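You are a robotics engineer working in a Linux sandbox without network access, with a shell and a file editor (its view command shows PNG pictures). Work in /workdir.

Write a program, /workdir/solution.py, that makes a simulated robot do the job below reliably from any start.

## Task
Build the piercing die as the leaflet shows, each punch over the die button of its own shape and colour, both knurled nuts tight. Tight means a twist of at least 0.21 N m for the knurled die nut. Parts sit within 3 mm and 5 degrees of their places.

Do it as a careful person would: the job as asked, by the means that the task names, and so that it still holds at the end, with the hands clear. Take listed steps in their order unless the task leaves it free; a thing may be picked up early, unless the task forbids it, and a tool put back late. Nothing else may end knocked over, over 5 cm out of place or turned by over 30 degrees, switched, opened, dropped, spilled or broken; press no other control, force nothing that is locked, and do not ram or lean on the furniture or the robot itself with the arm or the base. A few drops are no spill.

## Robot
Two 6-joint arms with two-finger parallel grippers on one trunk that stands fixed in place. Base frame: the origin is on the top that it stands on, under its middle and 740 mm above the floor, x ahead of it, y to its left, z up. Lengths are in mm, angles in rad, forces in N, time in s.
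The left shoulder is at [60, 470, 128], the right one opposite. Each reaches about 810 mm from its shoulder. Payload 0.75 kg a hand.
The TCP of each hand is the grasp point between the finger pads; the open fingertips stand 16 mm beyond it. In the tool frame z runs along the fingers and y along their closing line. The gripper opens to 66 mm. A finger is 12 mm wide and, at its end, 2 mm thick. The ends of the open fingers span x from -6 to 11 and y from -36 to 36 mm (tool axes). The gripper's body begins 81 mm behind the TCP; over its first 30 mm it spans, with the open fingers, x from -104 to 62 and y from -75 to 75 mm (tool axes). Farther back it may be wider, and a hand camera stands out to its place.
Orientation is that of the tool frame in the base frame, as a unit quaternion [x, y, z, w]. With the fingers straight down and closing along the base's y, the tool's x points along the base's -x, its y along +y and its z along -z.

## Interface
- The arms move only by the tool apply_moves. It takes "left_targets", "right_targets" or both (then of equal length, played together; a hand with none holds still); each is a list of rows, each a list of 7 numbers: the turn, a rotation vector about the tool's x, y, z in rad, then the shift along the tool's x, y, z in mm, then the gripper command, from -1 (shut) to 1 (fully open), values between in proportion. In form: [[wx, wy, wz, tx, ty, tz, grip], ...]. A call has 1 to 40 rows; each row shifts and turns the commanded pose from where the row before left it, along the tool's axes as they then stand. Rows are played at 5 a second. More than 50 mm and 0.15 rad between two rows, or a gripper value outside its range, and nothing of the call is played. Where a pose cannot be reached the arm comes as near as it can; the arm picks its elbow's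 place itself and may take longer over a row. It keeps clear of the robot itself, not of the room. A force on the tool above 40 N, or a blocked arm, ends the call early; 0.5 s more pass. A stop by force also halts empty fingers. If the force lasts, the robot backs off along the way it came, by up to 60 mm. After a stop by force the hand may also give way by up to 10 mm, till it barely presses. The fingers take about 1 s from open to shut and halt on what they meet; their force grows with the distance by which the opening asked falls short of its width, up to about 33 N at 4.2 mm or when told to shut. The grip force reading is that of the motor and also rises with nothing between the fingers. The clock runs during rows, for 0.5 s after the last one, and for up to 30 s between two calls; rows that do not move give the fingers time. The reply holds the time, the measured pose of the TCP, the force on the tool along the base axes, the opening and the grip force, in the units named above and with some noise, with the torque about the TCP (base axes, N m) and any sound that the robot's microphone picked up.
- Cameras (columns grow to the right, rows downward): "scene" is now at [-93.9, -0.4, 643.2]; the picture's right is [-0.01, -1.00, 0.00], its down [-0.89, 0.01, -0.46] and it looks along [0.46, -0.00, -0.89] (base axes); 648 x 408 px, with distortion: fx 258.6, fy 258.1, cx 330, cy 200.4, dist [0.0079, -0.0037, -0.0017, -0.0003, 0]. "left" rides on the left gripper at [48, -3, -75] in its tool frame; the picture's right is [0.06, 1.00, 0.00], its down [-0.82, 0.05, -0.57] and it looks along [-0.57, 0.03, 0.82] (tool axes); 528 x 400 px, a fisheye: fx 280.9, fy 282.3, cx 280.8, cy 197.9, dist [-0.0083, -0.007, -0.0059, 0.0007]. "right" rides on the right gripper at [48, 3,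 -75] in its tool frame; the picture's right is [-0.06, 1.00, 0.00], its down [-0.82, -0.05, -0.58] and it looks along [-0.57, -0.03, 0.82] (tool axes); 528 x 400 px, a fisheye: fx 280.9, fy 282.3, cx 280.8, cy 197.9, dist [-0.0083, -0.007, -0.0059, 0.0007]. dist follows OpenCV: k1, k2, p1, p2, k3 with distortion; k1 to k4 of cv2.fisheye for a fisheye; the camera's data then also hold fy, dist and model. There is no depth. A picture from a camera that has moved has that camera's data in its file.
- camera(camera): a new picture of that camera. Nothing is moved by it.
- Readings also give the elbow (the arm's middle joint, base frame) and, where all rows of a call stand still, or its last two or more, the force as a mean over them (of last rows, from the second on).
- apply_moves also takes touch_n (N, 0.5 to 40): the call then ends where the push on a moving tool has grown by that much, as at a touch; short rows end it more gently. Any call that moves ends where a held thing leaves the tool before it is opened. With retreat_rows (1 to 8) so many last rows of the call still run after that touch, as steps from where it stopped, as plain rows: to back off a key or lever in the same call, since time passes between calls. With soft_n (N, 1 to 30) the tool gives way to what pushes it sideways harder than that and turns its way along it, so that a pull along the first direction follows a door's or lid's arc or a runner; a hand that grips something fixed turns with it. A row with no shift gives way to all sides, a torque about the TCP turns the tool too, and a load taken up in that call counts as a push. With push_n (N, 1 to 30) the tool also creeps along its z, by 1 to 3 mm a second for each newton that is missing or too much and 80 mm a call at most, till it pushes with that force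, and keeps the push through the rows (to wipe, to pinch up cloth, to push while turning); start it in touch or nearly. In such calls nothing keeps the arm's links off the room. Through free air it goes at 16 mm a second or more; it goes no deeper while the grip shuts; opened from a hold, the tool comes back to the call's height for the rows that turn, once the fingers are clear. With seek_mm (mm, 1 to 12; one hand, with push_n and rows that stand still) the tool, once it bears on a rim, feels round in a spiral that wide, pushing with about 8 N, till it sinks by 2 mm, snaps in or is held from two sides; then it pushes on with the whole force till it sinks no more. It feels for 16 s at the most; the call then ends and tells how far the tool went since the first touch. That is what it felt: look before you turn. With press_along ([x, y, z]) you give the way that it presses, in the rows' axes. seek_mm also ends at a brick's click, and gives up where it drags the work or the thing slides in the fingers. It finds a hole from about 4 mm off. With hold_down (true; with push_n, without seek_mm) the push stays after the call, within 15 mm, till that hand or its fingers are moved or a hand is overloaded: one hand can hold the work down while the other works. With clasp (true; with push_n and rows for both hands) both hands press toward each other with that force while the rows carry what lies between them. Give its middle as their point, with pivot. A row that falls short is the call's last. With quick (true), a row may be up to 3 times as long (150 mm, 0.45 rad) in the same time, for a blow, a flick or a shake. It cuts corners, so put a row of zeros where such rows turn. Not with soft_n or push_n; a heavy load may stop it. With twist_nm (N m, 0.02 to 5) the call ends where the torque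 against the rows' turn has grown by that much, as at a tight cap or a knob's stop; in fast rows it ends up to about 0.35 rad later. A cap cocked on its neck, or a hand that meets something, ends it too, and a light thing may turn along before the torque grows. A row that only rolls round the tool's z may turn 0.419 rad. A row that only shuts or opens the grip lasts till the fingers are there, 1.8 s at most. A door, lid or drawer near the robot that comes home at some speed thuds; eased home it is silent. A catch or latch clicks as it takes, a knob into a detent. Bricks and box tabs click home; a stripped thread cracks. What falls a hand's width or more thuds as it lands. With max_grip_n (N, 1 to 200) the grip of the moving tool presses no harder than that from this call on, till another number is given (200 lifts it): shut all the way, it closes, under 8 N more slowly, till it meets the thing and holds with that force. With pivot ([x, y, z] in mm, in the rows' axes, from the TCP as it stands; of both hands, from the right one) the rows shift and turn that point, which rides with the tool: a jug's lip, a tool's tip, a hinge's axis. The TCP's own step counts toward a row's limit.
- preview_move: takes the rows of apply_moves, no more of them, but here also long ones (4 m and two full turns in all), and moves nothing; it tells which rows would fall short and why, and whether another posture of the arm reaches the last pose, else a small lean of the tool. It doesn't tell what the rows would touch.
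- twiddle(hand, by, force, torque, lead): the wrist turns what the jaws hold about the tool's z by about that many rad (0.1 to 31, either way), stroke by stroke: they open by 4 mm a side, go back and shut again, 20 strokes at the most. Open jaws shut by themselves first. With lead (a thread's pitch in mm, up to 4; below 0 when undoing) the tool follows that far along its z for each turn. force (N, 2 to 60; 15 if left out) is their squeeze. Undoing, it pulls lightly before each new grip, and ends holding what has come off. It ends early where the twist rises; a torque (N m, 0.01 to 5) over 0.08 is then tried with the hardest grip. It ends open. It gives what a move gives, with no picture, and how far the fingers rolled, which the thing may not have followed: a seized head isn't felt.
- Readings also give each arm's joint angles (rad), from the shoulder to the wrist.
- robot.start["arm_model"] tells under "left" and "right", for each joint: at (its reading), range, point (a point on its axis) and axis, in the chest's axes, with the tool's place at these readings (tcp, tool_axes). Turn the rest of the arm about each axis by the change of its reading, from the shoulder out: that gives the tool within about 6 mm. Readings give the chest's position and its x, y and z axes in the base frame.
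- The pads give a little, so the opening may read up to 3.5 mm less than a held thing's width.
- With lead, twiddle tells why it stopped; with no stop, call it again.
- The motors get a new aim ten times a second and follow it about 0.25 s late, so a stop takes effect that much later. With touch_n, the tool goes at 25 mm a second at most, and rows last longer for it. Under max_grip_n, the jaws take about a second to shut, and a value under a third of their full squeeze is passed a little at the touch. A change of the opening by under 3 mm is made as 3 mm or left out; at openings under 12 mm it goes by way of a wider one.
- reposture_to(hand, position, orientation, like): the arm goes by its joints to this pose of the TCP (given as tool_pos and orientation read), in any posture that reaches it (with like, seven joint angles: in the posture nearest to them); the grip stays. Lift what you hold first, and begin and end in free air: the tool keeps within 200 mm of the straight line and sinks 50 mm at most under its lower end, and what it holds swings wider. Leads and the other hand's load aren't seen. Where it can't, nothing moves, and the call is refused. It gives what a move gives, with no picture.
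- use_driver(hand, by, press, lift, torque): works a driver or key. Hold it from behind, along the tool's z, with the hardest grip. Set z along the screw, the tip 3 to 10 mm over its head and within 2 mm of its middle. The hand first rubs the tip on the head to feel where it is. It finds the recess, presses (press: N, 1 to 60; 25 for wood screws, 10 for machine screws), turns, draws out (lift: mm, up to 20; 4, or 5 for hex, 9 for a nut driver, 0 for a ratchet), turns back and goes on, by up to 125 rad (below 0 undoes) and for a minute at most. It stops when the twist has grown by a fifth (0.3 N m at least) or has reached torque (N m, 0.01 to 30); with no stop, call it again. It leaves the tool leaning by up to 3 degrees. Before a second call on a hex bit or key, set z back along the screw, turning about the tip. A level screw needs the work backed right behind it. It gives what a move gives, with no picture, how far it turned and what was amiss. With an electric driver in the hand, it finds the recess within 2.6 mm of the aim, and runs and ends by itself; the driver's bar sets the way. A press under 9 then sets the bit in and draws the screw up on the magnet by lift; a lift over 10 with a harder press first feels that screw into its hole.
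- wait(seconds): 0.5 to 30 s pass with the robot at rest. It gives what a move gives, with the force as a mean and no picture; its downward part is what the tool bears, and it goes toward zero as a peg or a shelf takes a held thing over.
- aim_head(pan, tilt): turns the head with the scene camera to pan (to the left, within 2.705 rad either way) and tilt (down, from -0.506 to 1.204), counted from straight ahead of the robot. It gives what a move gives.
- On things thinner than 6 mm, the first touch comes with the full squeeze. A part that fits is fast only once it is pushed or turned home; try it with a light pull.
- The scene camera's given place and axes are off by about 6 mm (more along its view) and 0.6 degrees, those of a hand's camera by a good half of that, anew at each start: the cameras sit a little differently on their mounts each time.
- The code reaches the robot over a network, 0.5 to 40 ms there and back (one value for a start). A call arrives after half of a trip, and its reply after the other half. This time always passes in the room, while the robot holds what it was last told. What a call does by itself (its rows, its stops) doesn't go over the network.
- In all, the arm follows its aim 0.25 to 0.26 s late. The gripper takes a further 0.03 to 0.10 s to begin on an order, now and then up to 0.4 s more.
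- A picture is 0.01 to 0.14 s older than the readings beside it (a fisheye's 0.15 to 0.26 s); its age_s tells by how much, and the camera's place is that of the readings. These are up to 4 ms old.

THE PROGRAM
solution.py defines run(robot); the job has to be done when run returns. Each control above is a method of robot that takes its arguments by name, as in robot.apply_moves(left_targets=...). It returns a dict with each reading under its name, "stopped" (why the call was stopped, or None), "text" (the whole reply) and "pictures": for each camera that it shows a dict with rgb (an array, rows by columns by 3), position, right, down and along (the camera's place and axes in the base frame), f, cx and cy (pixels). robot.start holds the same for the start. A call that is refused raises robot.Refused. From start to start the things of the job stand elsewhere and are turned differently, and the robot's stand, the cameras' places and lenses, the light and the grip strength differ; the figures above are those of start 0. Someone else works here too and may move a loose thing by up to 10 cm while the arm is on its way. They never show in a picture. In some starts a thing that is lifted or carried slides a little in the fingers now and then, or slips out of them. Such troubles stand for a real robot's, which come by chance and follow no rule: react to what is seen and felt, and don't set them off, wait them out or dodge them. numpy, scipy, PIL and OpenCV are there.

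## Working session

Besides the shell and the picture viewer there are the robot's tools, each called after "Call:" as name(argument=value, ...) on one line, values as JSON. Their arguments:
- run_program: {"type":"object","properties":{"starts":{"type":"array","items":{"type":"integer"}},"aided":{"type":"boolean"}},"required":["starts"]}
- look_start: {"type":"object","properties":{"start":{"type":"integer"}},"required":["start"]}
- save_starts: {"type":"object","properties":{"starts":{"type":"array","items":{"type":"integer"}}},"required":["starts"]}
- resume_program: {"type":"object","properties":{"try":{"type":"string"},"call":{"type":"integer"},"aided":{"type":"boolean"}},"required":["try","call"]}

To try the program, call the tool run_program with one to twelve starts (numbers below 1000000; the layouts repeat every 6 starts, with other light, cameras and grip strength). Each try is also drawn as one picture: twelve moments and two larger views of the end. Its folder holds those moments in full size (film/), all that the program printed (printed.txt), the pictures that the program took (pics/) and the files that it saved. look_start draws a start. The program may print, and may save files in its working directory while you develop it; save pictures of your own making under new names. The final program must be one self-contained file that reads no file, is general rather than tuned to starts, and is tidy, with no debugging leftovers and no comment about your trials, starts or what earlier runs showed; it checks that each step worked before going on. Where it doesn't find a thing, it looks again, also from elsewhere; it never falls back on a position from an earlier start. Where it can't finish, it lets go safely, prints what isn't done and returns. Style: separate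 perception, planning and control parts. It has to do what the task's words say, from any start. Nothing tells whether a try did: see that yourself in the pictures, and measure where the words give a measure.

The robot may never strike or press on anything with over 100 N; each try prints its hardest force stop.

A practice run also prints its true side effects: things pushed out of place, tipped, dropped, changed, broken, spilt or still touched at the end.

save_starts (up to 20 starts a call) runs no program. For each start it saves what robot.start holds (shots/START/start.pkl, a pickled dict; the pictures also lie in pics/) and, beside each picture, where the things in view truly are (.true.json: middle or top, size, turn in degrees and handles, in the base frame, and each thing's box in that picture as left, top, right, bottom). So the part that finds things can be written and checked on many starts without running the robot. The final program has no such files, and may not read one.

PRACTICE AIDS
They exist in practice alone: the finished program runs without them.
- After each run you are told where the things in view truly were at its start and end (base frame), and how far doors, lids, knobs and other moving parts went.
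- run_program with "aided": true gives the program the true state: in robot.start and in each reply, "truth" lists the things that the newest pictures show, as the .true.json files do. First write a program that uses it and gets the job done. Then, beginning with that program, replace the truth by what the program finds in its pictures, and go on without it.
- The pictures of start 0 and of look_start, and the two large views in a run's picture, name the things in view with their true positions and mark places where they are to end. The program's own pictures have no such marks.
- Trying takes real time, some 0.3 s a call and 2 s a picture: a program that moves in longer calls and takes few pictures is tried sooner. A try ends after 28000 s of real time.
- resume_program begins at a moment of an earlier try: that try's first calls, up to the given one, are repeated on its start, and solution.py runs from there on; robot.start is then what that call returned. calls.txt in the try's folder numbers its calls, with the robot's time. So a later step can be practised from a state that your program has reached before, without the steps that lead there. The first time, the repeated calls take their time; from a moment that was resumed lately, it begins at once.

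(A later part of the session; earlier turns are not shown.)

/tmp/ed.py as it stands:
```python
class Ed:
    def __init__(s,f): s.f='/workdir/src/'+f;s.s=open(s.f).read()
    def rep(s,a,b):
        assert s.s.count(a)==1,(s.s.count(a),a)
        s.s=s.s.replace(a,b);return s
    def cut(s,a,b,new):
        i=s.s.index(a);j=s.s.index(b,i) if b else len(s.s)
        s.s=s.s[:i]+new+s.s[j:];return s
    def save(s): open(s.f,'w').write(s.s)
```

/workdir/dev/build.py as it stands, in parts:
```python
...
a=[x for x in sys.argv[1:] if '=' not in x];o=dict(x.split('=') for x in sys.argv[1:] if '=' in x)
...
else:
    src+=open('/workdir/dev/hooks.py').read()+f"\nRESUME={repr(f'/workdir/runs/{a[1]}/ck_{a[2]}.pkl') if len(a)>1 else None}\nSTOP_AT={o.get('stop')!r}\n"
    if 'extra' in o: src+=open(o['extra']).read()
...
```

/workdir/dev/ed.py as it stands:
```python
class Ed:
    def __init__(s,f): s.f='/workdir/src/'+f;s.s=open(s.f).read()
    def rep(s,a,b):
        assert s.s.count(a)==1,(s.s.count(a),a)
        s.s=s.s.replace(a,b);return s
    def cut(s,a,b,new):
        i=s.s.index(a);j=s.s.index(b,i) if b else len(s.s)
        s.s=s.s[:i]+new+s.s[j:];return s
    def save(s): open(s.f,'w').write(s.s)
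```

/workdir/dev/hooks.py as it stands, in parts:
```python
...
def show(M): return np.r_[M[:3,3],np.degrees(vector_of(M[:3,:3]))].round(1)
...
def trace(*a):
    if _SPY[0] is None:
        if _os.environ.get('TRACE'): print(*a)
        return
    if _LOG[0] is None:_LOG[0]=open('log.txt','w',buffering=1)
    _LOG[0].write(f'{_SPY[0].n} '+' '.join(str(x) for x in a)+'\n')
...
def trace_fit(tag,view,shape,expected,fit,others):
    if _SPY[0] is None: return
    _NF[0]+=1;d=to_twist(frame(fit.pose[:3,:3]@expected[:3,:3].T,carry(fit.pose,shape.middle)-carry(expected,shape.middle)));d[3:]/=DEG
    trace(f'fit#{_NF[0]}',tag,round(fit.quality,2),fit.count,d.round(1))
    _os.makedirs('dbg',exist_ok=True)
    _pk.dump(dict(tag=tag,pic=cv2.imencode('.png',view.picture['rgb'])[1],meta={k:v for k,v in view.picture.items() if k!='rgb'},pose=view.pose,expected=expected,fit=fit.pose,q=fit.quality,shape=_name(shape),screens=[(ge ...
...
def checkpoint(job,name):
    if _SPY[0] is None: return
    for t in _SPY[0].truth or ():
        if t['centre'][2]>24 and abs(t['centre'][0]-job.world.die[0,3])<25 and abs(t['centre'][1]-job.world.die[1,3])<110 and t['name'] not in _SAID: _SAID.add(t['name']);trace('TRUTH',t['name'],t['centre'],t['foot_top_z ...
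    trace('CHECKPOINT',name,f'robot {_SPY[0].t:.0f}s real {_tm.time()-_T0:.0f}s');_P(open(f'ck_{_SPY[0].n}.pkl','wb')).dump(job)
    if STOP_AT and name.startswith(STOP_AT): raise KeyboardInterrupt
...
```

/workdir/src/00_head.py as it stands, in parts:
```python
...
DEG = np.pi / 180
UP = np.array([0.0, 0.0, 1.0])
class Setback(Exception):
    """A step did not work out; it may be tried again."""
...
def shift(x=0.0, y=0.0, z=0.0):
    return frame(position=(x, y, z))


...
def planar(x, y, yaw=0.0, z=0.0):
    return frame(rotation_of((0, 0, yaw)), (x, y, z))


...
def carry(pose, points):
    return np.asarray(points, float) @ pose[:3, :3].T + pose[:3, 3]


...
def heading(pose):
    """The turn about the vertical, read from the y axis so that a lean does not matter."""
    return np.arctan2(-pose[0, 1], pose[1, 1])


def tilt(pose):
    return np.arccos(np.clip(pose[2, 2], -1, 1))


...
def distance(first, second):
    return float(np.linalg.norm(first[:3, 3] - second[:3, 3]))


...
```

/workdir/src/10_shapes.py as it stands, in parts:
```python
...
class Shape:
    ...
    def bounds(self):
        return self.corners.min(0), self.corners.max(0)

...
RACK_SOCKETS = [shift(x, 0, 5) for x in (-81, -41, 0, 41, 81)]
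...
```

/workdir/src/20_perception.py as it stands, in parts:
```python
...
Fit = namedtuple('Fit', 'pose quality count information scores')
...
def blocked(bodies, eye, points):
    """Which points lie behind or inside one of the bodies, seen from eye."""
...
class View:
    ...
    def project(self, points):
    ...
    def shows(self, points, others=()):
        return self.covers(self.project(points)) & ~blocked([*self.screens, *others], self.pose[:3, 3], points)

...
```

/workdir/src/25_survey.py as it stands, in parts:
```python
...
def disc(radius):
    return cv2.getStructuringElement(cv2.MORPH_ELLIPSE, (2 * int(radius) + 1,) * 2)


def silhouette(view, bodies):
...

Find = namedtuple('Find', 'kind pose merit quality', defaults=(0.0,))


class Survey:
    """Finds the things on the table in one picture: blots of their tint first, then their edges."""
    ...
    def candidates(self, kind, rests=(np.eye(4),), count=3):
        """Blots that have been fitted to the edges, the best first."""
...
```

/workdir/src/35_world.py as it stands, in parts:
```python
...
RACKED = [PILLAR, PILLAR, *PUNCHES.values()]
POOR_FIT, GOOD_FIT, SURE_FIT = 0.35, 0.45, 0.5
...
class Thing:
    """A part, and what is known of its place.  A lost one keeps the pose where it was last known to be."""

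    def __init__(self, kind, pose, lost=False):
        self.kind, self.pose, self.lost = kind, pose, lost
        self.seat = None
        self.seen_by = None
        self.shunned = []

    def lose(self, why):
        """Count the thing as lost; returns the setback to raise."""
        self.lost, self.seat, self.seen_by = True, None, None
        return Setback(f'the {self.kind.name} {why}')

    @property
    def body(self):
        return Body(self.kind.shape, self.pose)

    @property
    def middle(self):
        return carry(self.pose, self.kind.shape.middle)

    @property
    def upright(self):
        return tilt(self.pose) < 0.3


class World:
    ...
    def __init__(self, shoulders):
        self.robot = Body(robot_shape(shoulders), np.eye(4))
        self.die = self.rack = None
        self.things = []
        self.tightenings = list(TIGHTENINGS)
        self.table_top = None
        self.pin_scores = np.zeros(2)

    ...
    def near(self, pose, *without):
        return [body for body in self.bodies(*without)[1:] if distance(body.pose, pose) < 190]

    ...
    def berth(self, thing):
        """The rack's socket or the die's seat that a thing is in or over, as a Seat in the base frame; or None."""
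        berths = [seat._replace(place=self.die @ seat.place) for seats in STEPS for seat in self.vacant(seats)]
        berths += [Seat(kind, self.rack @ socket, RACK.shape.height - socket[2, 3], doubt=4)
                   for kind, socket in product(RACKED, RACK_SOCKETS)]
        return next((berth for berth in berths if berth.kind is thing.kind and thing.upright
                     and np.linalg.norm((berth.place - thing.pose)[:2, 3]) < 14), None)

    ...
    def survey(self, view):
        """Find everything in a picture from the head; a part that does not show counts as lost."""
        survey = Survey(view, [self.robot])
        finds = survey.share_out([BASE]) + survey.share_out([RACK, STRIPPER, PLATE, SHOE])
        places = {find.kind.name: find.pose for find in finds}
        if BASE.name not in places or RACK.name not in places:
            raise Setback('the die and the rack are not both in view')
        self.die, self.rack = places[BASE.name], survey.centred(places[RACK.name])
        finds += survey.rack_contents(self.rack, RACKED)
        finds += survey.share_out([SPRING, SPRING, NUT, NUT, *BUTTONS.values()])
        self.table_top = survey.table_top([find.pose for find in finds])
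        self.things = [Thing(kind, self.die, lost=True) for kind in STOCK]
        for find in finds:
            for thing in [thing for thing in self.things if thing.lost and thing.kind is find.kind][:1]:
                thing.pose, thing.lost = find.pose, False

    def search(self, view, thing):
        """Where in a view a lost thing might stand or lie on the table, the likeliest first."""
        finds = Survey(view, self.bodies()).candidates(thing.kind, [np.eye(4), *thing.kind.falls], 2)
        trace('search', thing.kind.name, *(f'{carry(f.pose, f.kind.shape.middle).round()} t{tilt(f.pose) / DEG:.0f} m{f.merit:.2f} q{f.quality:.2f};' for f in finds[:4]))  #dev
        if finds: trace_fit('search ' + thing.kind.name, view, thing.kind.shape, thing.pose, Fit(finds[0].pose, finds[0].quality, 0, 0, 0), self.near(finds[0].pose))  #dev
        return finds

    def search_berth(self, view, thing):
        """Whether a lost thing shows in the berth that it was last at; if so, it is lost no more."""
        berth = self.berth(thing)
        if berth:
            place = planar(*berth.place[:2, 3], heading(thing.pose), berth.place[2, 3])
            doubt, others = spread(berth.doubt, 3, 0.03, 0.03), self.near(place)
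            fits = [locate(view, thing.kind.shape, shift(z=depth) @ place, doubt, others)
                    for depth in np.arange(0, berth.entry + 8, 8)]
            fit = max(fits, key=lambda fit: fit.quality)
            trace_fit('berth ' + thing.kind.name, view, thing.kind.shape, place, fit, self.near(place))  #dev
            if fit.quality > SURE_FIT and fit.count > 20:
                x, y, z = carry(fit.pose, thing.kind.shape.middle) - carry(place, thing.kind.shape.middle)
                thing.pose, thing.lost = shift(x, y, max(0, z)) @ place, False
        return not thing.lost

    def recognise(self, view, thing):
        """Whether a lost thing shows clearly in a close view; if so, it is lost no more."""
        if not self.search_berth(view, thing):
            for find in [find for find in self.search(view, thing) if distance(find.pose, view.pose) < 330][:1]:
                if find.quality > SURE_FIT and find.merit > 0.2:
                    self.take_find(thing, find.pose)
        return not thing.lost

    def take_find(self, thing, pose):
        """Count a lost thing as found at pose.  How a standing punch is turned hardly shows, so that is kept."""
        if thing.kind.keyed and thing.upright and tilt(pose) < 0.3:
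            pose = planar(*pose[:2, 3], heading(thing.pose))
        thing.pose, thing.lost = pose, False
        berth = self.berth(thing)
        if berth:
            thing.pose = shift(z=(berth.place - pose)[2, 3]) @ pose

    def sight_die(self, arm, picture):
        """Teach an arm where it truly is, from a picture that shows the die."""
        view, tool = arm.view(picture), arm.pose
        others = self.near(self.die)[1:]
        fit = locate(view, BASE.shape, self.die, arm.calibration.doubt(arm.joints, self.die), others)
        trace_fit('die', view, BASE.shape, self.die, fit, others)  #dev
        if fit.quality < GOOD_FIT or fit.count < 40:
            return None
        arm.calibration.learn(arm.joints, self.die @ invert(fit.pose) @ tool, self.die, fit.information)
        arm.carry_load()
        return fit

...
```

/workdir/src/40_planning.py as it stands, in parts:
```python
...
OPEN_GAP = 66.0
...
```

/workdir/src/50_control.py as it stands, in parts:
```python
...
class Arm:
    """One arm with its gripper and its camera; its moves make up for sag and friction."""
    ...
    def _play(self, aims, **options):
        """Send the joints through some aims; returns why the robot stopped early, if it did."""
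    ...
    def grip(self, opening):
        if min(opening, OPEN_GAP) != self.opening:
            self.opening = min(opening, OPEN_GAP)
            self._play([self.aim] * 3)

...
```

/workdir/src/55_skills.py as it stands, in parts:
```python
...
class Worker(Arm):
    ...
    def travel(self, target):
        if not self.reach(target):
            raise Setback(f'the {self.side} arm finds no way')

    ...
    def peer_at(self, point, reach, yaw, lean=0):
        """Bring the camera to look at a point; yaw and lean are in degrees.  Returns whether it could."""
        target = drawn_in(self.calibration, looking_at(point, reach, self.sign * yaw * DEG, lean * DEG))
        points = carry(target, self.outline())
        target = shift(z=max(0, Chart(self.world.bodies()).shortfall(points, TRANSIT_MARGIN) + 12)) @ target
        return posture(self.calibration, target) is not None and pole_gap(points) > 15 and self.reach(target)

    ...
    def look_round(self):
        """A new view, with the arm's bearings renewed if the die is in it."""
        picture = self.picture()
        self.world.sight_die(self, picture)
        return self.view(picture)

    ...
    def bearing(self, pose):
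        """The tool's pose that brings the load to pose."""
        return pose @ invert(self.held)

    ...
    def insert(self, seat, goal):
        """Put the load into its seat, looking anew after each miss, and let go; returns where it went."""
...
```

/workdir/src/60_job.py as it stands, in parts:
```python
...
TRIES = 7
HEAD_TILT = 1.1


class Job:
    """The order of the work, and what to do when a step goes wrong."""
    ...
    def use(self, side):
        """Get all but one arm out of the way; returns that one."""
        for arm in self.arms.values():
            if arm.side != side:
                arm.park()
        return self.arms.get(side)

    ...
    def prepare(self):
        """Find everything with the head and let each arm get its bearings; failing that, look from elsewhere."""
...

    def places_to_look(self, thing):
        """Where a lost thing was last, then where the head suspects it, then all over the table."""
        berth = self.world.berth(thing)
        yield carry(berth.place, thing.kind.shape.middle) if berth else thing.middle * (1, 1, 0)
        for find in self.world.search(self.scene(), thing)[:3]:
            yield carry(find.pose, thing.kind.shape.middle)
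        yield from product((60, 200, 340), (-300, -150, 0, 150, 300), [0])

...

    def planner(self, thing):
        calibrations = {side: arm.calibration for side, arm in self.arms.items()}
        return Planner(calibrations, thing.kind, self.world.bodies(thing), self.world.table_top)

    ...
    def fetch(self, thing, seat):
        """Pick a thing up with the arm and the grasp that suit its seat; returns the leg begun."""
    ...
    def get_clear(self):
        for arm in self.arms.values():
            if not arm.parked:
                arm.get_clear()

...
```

View /workdir/pics/m.png

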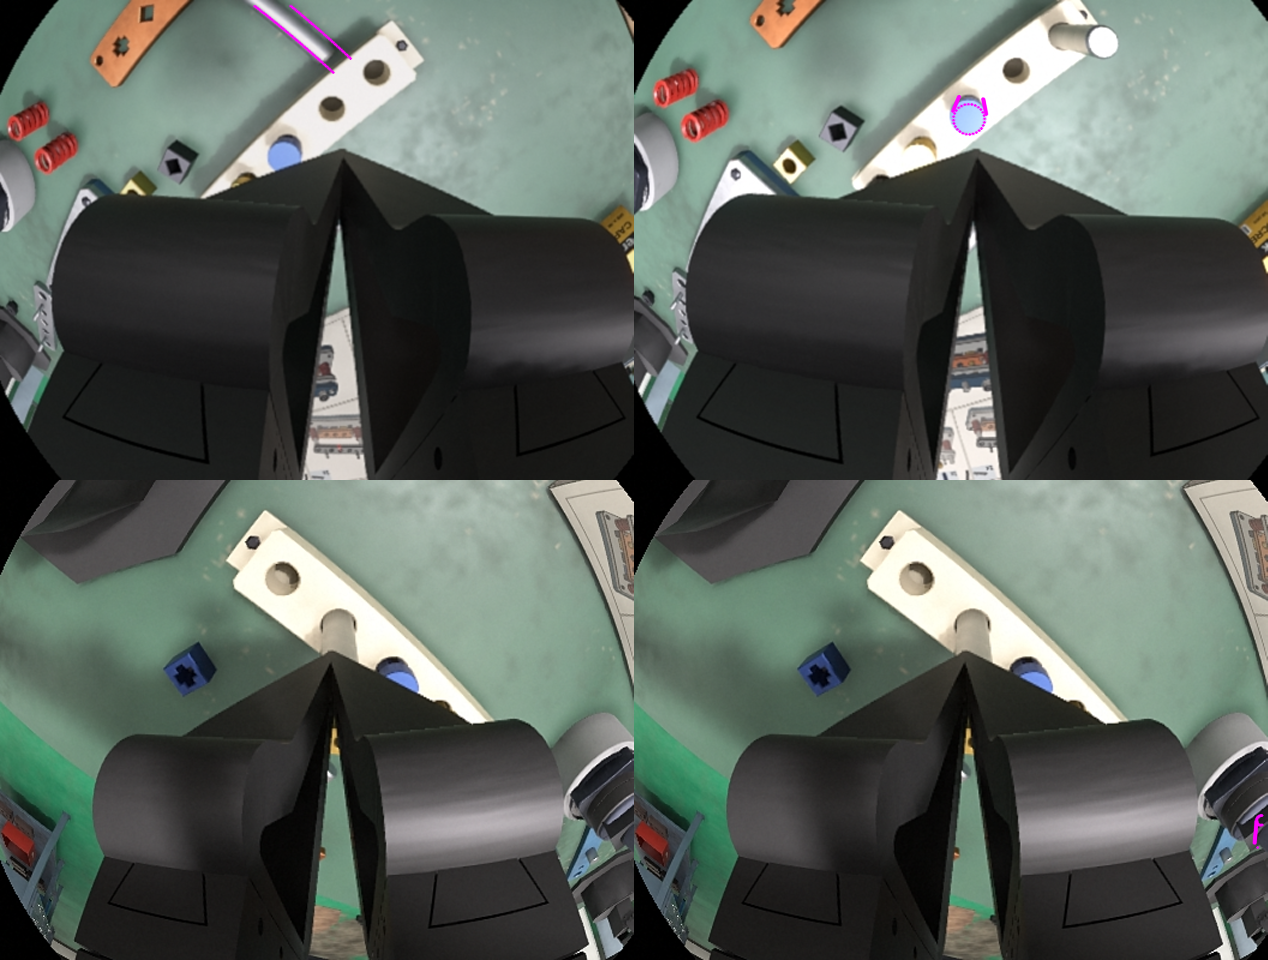

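```bash
cd /workdir && cat > /tmp/e6.py <<'EOF'
import sys;sys.path.insert(0,'/workdir/dev')
from ed import Ed
e=Ed('10_shapes.py')
e.rep("""    @property
    def height(self):
        return self.bounds[1][2]
""","""    @property
    def height(self):
        return self.bounds[1][2]

    @property
    def core(self):
        \"\"\"Points along the shape's longest way through.\"\"\"
        size = np.ptp(self.corners, axis=0)
        return self.middle + np.outer(np.linspace(-0.42, 0.42, 10), size * (size == size.max()))
""")
e.save()

e=Ed('25_survey.py')
e.rep("""Find = namedtuple('Find', 'kind pose merit quality', defaults=(0.0,))
""",'''class Find(namedtuple('Find', 'kind pose merit quality', defaults=(0.0,))):
    @property
    def middle(self):
        return carry(self.pose, self.kind.shape.middle)


class Watch:
    """Tells from the head's pictures where something may have come to lie since the first of them."""

    def __init__(self, view, movable):
        self.view, self.first = view, self._levels(view)
        self.covered = self.suspect = silhouette(view, movable)

    @staticmethod
    def _levels(view):
        return cv2.GaussianBlur(np.log(view.image + 10), (0, 0), 0.8)

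    def update(self, view):
        change = self._levels(view) - self.first
        changed = np.linalg.norm(change - np.median(change, (0, 1)), axis=2) > 0.15
        self.suspect = cv2.dilate(np.maximum(np.float32(changed), self.covered), disc(2))

    def denies(self, points, others):
        """Which of these points are in plain view with nothing new at them."""
        columns, rows = np.float32(self.view.project(points)).T[:, None]
        return self.view.shows(points, others) & (cv2.remap(self.suspect, columns, rows, cv2.INTER_NEAREST)[0] == 0)
''')
e.save()

e=Ed('35_world.py')
e.rep("        self.table_top = None\n","        self.table_top = self.watch = None\n")
e.rep('''        """The rack's socket or the die's seat that a thing is in or over, as a Seat in the base frame; or None."""''',
      '''        """The free socket of the rack or seat of the die that a thing is in or over, in the base frame; or None."""''')
e.rep("""                   for kind, socket in product(RACKED, RACK_SOCKETS)]
""","""                   for kind, socket in product(RACKED, RACK_SOCKETS)
                   if all(distance(body.pose, self.rack @ socket) > 14 for body in self.bodies(thing)[3:])]
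""")
e.rep("""                thing.pose, thing.lost = find.pose, False

    def search(self""","""                thing.pose, thing.lost = find.pose, False
        self.watch = Watch(view, self.bodies()[3:])

    def search(self""")
e.cut("    def search(self, view, thing):","    def search_berth(self",'''    def search(self, view, thing, wary):
        """Where in a view a lost thing might stand or lie on the table, the likeliest first.

        If wary, only places count where the head has seen a change or can't see.
        """
        bodies, finds = self.bodies(), []
        survey = Survey(view, bodies)
        if wary and np.allclose(view.pose, self.watch.view.pose, atol=1):
            survey.open *= self.watch.suspect
        for find in survey.candidates(thing.kind, [np.eye(4), *thing.kind.falls]):
            core = carry(find.pose, thing.kind.shape.core)
            belief = 1 - (blocked(bodies, 1e5 * UP, core) | wary & self.watch.denies(core, bodies)).mean()
            if belief > 0.65:
                finds.append(find._replace(merit=find.merit * belief ** 3))
        finds.sort(key=lambda find: -find.merit)
        trace('search', thing.kind.name, *(f'{f.middle.round()} t{tilt(f.pose) / DEG:.0f} m{f.merit:.2f} q{f.quality:.2f};' for f in finds[:4]))  #dev
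        if finds: trace_fit('search ' + thing.kind.name, view, thing.kind.shape, thing.pose, Fit(finds[0].pose, finds[0].quality, 0, 0, 0), self.near(finds[0].pose))  #dev
        return finds

''')
e.cut("    def recognise(self, view, thing):","    def sight_die(self",'''    def take_find(self, thing, pose):
        """Count a lost thing as found at pose.  How a standing punch is turned hardly shows, so that is kept."""
        if thing.kind.keyed and thing.upright and tilt(pose) < 0.3:
            pose = planar(*pose[:2, 3], heading(thing.pose))
        thing.pose, thing.lost = pose, False

''')
e.save()

e=Ed('60_job.py')
e.cut("    def places_to_look(self","    def planner(self",'''    def peer_at(self, point):
        """A close view of a point by the handier arm, or None."""
        arms = sorted(self.arms.values(), key=lambda arm: abs(np.linalg.norm(arm.kinematics.shoulder - point) - 380))
        for arm, yaw in product(arms, (-45, 0, -90, -135, 45)):
            if self.use(arm.side).peer_at(point, 210, yaw):
                return arm.look_round()
        return None

    def places_to_look(self, thing, wary):
        """The berth that a lost thing was over, where the head suspects it, where it was last, then everywhere."""
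        scene, berth = self.scene(), self.world.berth(thing)
        self.world.watch.update(scene)
        places = [carry(berth.place, thing.kind.shape.middle)] if berth else []
        places += [find.middle for find in self.world.search(scene, thing, wary)[:5]] + [thing.middle * (1, 1, 0)]
        return places + sorted(SEARCH_GRID, key=lambda point: np.linalg.norm(point - thing.middle))

    def find(self, thing):
        """Look for a lost thing until it shows clearly in the middle of a close view."""
        for wary in (True, False):
            places, seen = self.places_to_look(thing, wary), []
            for arm in self.arms.values():
                arm.grip(OPEN_GAP)
            while places and len(seen) < 40:
                point = places.pop(0)
                view = all(np.linalg.norm(point - other) > 25 for other in seen) and self.peer_at(point)
                if not view:
                    continue
                if self.world.search_berth(view, thing):
                    return
                seen.append(point)
                for find in self.world.search(view, thing, wary)[:1]:
                    if find.quality > SURE_FIT and find.merit > 0.15:
                        if np.linalg.norm(find.middle - point) < 30:
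                            return self.world.take_find(thing, find.pose)
                        places.insert(0, find.middle)
        raise Setback(f'the {thing.kind.name} is nowhere to be seen')

''')
e.rep("HEAD_TILT = 1.1\n","HEAD_TILT = 1.1\nSEARCH_GRID = np.array(list(product((-40, 80, 220, 360), (-300, -150, 0, 150, 300), [0])))\n")
e.save()
EOF
python3 /tmp/e6.py && cat > dev/x_dropall.py <<'EOF'
_RNG=np.random.default_rng(int.from_bytes(_os.urandom(2),'big'))
_follow=Arm.follow;_ARM=[False]
def _follow2(self,poses):
    t=self.load
    if _ARM[0] and t:
        _ARM[0]=False;k=int(_RNG.integers(3,9))
        _follow(self,poses[:k])
        trace('SABOTAGE',t.kind.name,k,show(t.pose))
        self.robot.apply_moves(**{self.side+'_targets':[[0,0,0,0,0,0,min(1,2*(self.gap+6)/66-1)]]*3})
        self._play([self.aim]*3)
    _follow(self,poses)
Arm.follow=_follow2
def _key(kind): return {'pillar':'die pillar','spring':'pillar spring','nut':'nut','stripper':'stripper','punch plate':'punch plate','top shoe':'shoe'}.get(kind.name) or kind.name.replace(' b',' die b').replace(' p',' piercing p')
def _run(robot):
    job=Job(robot);job.prepare();W=job.world
    order=[t for t in W.things if t.kind.name not in ('punch plate','top shoe')]
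    order.sort(key=lambda t:(not t.kind.tall,t.kind.long))
    for t in order:
        seat=next(s for s in _SEATS if s.kind is t.kind)
        try:
            if t.lost: job.find(t)
            leg=job.fetch(t,seat);a=job.arms[leg.side];_ARM[0]=True
            a.travel(a.bearing(shift(z=seat.entry+22)@leg.goal))
        except Setback as s:
            trace('SETBACK',s);_ARM[0]=False;job.get_clear()
        if not t.lost: continue
        job.scene()
        trace('TRUE',[(x['centre'],x['yaw'],x['tilt']) for x in _SPY[0].truth or () if _key(t.kind) in x['name']],'die',show(W.die))
        checkpoint(job,'find '+t.kind.name)
        _g=SEARCH_GRID;globals()['SEARCH_GRID']=_g[:0]
        try:
            job.find(t);trace('FOUND',t.kind.name,t.middle.round(),round(tilt(t.pose)/DEG),round(np.degrees(np.arctan2(t.pose[1,2],t.pose[0,2]))))
        except Setback as s: trace('NOTFOUND',s);t.pose=shift(900,0,0);t.lost=False
        checkpoint(job,'found '+t.kind.name)
EOF
python3 dev/build.py dev extra=dev/x_dropall.py
```

```text
(no output)
```

Call:
run_program(starts=[13,15], aided=true)

```text
start 13: the program ran to its end; ended at 833 s after 585 calls; force stops 0; side effects: none; picture: runs/024_start13/film.png
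truly, at the start (base frame, mm): die pillar middle [70.0, -305.0, 56.0], turned 90.0 degrees; die pillar middle [70.0, -267.0, 56.0], turned 90.0 degrees; round die button middle [179.0, -224.0, 10.0], turned 52.0 degrees; diamond die button middle [145.0, -102.0, 10.0], turned 89.0 degrees; cross die button middle [160.0, -306.0, 10.0], turned 62.0 degrees; bronze stripper middle [275.0, -155.0, 5.0], turned 86.0 degrees; pillar spring middle [163.0, -159.0, 23.0], turned 69.0 degrees; pillar spring middle [249.0, 83.0, 23.0], turned 55.0 degrees; punch plate middle [167.0, 314.0, 23.0], turned 89.0 degrees; round piercing punch middle [70.0, -185.0, 30.0], turned 90.0 degrees; diamond piercing punch middle [70.0, -143.0, 30.0], turned 90.0 degrees; cross piercing punch middle [70.0, -227.0, 30.0], turned 90.0 degrees; top shoe middle [70.0, 223.0, 17.0], turned 67.0 degrees; knurled die nut middle [262.0, 244.0, 10.0], turned -105.0 degrees; knurled die nut middle [332.0, 199.0, 10.0], turned -89.0 degrees
truly, at the end (base frame, mm): die pillar middle [70.0, -306.0, 56.0], turned 101.0 degrees; die pillar middle [-21.0, -361.0, 8.0], turned 92.0 degrees; round die button middle [201.0, -241.0, 10.0], turned 102.0 degrees; diamond die button middle [106.0, -186.0, 10.0], turned 6.0 degrees; cross die button middle [160.0, -307.0, 10.0], turned 61.0 degrees; bronze stripper middle [263.0, -118.0, 5.0], turned 90.0 degrees; pillar spring middle [200.0, -79.0, 14.0], turned 108.0 degrees; pillar spring middle [293.0, 77.0, 14.0], turned 81.0 degrees; punch plate middle [167.0, 314.0, 23.0], turned 89.0 degrees; round piercing punch middle [202.0, -333.0, 9.0], turned 93.0 degrees; diamond piercing punch middle [164.0, -225.0, 9.0], turned -143.0 degrees; cross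 piercing punch middle [73.0, -210.0, 59.0], turned 79.0 degrees; top shoe middle [70.0, 223.0, 17.0], turned 67.0 degrees; knurled die nut middle [261.0, 207.0, 10.0], turned -108.0 degrees; knurled die nut middle [333.0, 200.0, 10.0], turned -88.0 degrees; leaflet middle [-172.0, -22.0, 133.0], turned 86.0 degrees
END 585 864s

start 15: the program ran to its end; ended at 831 s after 580 calls; force stops 0; side effects: none; picture: runs/024_start15/film.png
truly, at the start (base frame, mm): die pillar middle [230.0, 355.0, 56.0], turned -90.0 degrees; die pillar middle [230.0, 317.0, 56.0], turned -90.0 degrees; round die button middle [58.0, 159.0, 10.0], turned -92.0 degrees; diamond die button middle [170.0, 209.0, 10.0], turned -110.0 degrees; cross die button middle [183.0, 268.0, 10.0], turned -85.0 degrees; bronze stripper middle [-21.0, 260.0, 5.0], turned -89.0 degrees; pillar spring middle [104.0, 166.0, 23.0], turned -75.0 degrees; pillar spring middle [71.0, 78.0, 23.0], turned -91.0 degrees; punch plate middle [147.0, -282.0, 23.0], turned -89.0 degrees; round piercing punch middle [230.0, 235.0, 30.0], turned -90.0 degrees; diamond piercing punch middle [230.0, 193.0, 30.0], turned -90.0 degrees; cross piercing punch middle [230.0, 277.0, 30.0], turned -90.0 degrees; top shoe middle [277.0, -211.0, 17.0], turned -76.0 degrees; knurled die nut middle [45.0, -101.0, 10.0], turned 76.0 degrees; knurled die nut middle [62.0, -266.0, 10.0], turned 110.0 degrees; screw carton middle [545.0, 460.0, 30.0], turned -85.0 degrees
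truly, at the end (base frame, mm): die pillar middle [153.0, 360.0, 8.0], turned -83.0 degrees; die pillar middle [474.0, 280.0, 8.0], turned -6.0 degrees; round die button middle [53.0, 140.0, 10.0], turned -146.0 degrees; diamond die button middle [169.0, 211.0, 10.0], turned -110.0 degrees; cross die button middle [186.0, 304.0, 10.0], turned 81.0 degrees; bronze stripper middle [-22.0, 263.0, 5.0], turned -76.0 degrees; pillar spring middle [69.0, 208.0, 14.0], turned -145.0 degrees; pillar spring middle [85.0, 124.0, 14.0], turned 5.0 degrees; punch plate middle [147.0, -282.0, 23.0], turned -89.0 degrees; round piercing punch middle [184.0, 137.0, 9.0], turned -91.0 degrees; diamond piercing punch middle [226.0, 139.0, 25.0], turned -103.0 degrees; cross piercing punch middle [338.0, 178.0, 10.0], turned -102.0 degrees; top shoe middle [277.0, -211.0, 17.0], turned -76.0 degrees; knurled die nut middle [45.0, -112.0, 10.0], turned 75.0 degrees; knurled die nut middle [115.0, -280.0, 15.0], turned 60.0 degrees
END 580 865s
```

```bash
cd /workdir && for r in 024_start13 024_start15; do grep -E "SABOT|TRUE|FOUND|SETBACK|Error" runs/$r/log.txt | grep -v "slipped out" | sed -E 's/ +/ /g; s/\.0//g; s/ die \[.*//; s/\. / /g' | cut -c1-130; grep -m1 -o "die \[.*" runs/$r/log.txt; done
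```

```text
88 SABOTAGE pillar 3 [ 75.9 -302 85.1 -0.1 0 89.8]
96 TRUE [([70, -305, 56], 102, 0), ([70, -267, 56], 90, 0)]
101 FOUND pillar [ 75 -303 56.] 0 0
127 SABOTAGE pillar 5 [ 73.2 -262.9 112.4 -0 -0.1 90.2]
135 TRUE [([70, -306, 56], 101, 0), ([-21, -361, 8], 92, 90)]
143 FOUND pillar [ -14 -361 8.] 90 -178
164 SABOTAGE spring 8 [161.2 -87.7 91.3 -0.2 0.1 8.1]
172 TRUE [([200, -79, 14], 108, 90), ([249, 83, 23], 55, 0)]
177 FOUND spring [205 -76 13.] 90 18
200 SABOTAGE spring 3 [252.5 86.7 57.7 -0.2 0.1 0 ]
208 TRUE [([200, -79, 14], 108, 90), ([293, 77, 14], 81, 90)]
213 FOUND spring [297 80 13.] 90 -8
241 SABOTAGE round punch 4 [ 79.7 -150.3 86.9 0.1 -0.1 94.3]
249 TRUE [([202, -333, 9], 93, 84)]
254 FOUND round punch [ 206 -329 9.] 84 175
280 SABOTAGE diamond punch 4 [ 73 -138.4 115.5 0.2 -0.1 89.8]
288 TRUE [([164, -225, 9], -143, 82)]
322 NOTFOUND the diamond punch is nowhere to be seen
348 SABOTAGE cross punch 5 [ 76.2 -206.4 133.9 0.1 0 90.1]
356 TRUE [([73, -210, 59], 79, 0)]
387 NOTFOUND the cross punch is nowhere to be seen
394 SETBACK the round button is not where it was
400 TRUE [([201, -241, 10], 102, 0)]
405 FOUND round button [ 206 -238 10.] 0 77
426 SABOTAGE diamond button 8 [146.4 -60.1 86.4 0.8 3.1 111.6]
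434 TRUE [([106, -186, 10], 6, 0)]
439 FOUND diamond button [ 111 -183 10.] 0 112
463 SABOTAGE cross button 3 [ 164.7 -304.8 59 -0.7 0.5 60.1]
471 TRUE [([160, -307, 10], 61, 0)]
476 FOUND cross button [ 165 -304 10.] 0 119
499 SABOTAGE nut 3 [335.2 203.5 57.8 0.1 -0.1 0 ]
507 TRUE [([262, 244, 10], -105, 0), ([333, 200, 10], -88, 0)]
512 FOUND nut [335 204 9.] 0 -58
533 SABOTAGE nut 6 [262.9 211.4 71.1 0.7 0.8 -3.2]
541 TRUE [([261, 207, 10], -108, 0), ([333, 200, 10], -88, 0)]
546 FOUND nut [263 211 9.] 0 -72
572 SABOTAGE stripper 8 [ 266.9 -114.1 90 -0.5 1.4 87 ]
580 TRUE [([263, -118, 5], 90, 0)]
585 FOUND stripper [ 267 -115 5.] 0 93
die [143.3  52.9   0.   -0.   -0.   90.2]
88 SABOTAGE pillar 4 [234.4 316.2 99.4 -0.1 0.4 90.3]
96 TRUE [([230, 355, 56], -90, 0), ([474, 280, 8], -6, 90)]
124 FOUND pillar [404 -90 8.] 90 -87
151 SABOTAGE pillar 5 [241.9 318.9 101 -0 0.2 83.6]
159 TRUE [([158, 320, 8], 97, 90), ([474, 280, 8], -6, 90)]
167 FOUND pillar [162 323 8.] 90 7
188 SABOTAGE spring 8 [142.3 111.3 100.5 0 0 -0.3]
196 TRUE [([69, 208, 14], -145, 90), ([71, 78, 23], -91, 0)]
201 FOUND spring [ 74 208 13.] 90 -56
219 SABOTAGE spring 5 [ 84.9 79.6 65.8 0.4 -0.3 -11.1]
227 TRUE [([69, 208, 14], -145, 90), ([75, 122, 14], -172, 90)]
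232 FOUND spring [ 79 124 13.] 90 -81
258 SABOTAGE round punch 7 [221.3 138.5 93.8 0 0.1 83.3]
266 TRUE [([184, 137, 9], -91, 84)]
271 FOUND round punch [188 138 9.] 84 -178
294 SABOTAGE diamond punch 4 [230.5 139.6 71.3 0 0.1 89.8]
302 TRUE [([226, 139, 25], -103, 0)]
307 FOUND diamond punch [231 140 25.] 0 0
333 SABOTAGE cross punch 6 [250.4 185.3 86.7 0 -0 90.1]
341 TRUE [([338, 178, 10], -102, 85)]
346 FOUND cross punch [343 179 10.] 85 -12
367 SABOTAGE round button 5 [ 70.7 145.6 62 0.3 -0.3 -2.8]
375 TRUE [([53, 140, 10], -146, 0)]
380 FOUND round button [ 58 141 10.] 0 -116
401 SABOTAGE diamond button 4 [173.4 213.2 58.9 0.4 0.4 69.7]
409 TRUE [([169, 211, 10], -110, 0)]
414 FOUND diamond button [174 212 10.] 0 -55
435 SABOTAGE cross button 3 [186.1 269.6 59 0.8 0 5 ]
443 TRUE [([186, 304, 10], 81, 180)]
448 FOUND cross button [191 304 10.] 0 -62
471 SABOTAGE nut 6 [ 49.7 -112.1 106.4 -0.5 -0.3 0.1]
479 TRUE [([45, -112, 10], 75, 0), ([62, -266, 10], 110, 0)]
484 FOUND nut [ 49 -111 9.] 0 -31
505 SABOTAGE nut 5 [ 65.4 -265 108.8 0.1 0.2 0.3]
513 TRUE [([45, -112, 10], 75, 0), ([115, -280, 15], 60, 150)]
544 NOTFOUND the nut is nowhere to be seen
567 SABOTAGE stripper 6 [-17.1 263.8 106.9 0.1 0.1 -90.2]
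575 TRUE [([-22, 263, 5], -76, 0)]
580 FOUND stripper [-17 264 5.] 0 -62
die [164.5   0.7   0.    0.   -0.  -90. ]
```

```bash
cd /workdir && python3 - <<'EOF'
import cv2,glob,numpy as np
ims=[cv2.resize(cv2.imread(sorted(glob.glob(f'/workdir/runs/{r}/pics/*scene.png'))[-1])[70:330,100:560],None,fx=2.4,fy=2.4,interpolation=cv2.INTER_CUBIC) for r in ('024_start13','024_start15')]
cv2.imwrite('/workdir/pics/m.png',np.vstack(ims))
EOF
```

```text
(no output)
```

View /workdir/pics/m.png

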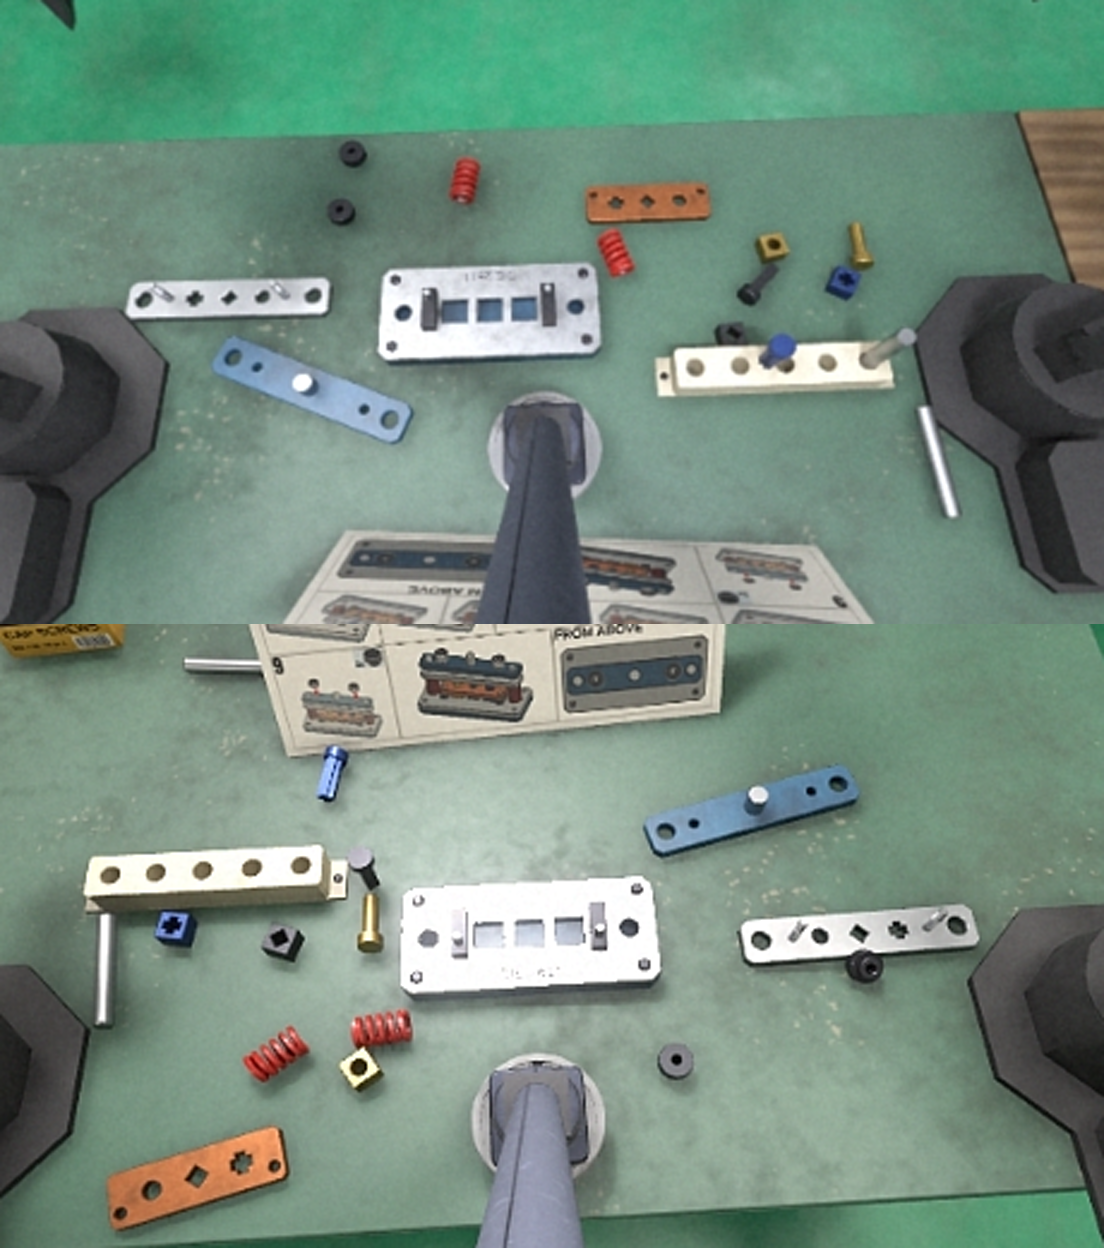

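```bash
cd /workdir && ls src dev runs | head -100 && wc -l src/* && cat dev/build.py
```

```text
dev:
__pycache__
b004.pkl
build.py
bundle.py
cal1.py
cal2.py
cal_005_start0.pkl
cal_005_start4.pkl
die.pkl
ed.py
fit0.py
fits.py
fits2.py
geo0.py
hooks.py
index.pkl
index.py
kin0.py
land.py
last.py
lg.py
lib.py
meas1.py
meas2.py
meas3.py
mont.py
p_creep.py
plotD.py
probe.py
regD.py
shapefit.py
stiff.py
stiff2.py
t_cal.py
t_col.py
t_load.py
t_parts.py
t_plan.py
t_pole.py
t_rack.py
t_search.py
t_self.py
t_slip.py
t_sur.py
t_yaw.py
t_yaw2.py
t_yaw3.py
v004.pkl
v_sur.py
x_creep.py
x_drop.py
x_dropall.py
x_retighten.py
x_self.py
xp.py

runs:
002_start1
003_start3
004_start3
005_start0
005_start4
006_start3
008_start3
009_start3
010_start3
011_start3
012_start3
013_start3
014_start3
015_start3
016_start0
016_start2
017_start0
017_start2
018_start0
018_start1
018_start2
018_start3
018_start4
018_start5
019_start7
019_start9
020_start6
020_start8
021_start10
021_start11
022_start11
023_start12
023_start14
024_start13
024_start15

src:
00_head.py
10_shapes.py
20_perception.py
25_survey.py
30_arm.py
   129 src/00_head.py
   345 src/10_shapes.py
   223 src/20_perception.py
   200 src/25_survey.py
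   213 src/30_arm.py
   243 src/35_world.py
   297 src/40_planning.py
   295 src/50_control.py
   385 src/55_skills.py
   227 src/60_job.py
  2557 total
"""python3 dev/build.py final | dev [RUN CALL] [stop=NAME] [extra=FILE]"""
import sys,glob
a=[x for x in sys.argv[1:] if '=' not in x];o=dict(x.split('=') for x in sys.argv[1:] if '=' in x)
src='\n\n\n'.join(open(f).read().strip('\n') for f in sorted(glob.glob('/workdir/src/*.py')))+'\n'
if a[0]=='final': src=''.join(l for l in src.splitlines(True) if not l.rstrip().endswith('#dev'))
else:
    src+=open('/workdir/dev/hooks.py').read()+f"\nRESUME={repr(f'/workdir/runs/{a[1]}/ck_{a[2]}.pkl') if len(a)>1 else None}\nSTOP_AT={o.get('stop')!r}\n"
    if 'extra' in o: src+=open(o['extra']).read()
compile(src,'s','exec');open(o.get('out','/workdir/solution.py'),'w').write(src)
```

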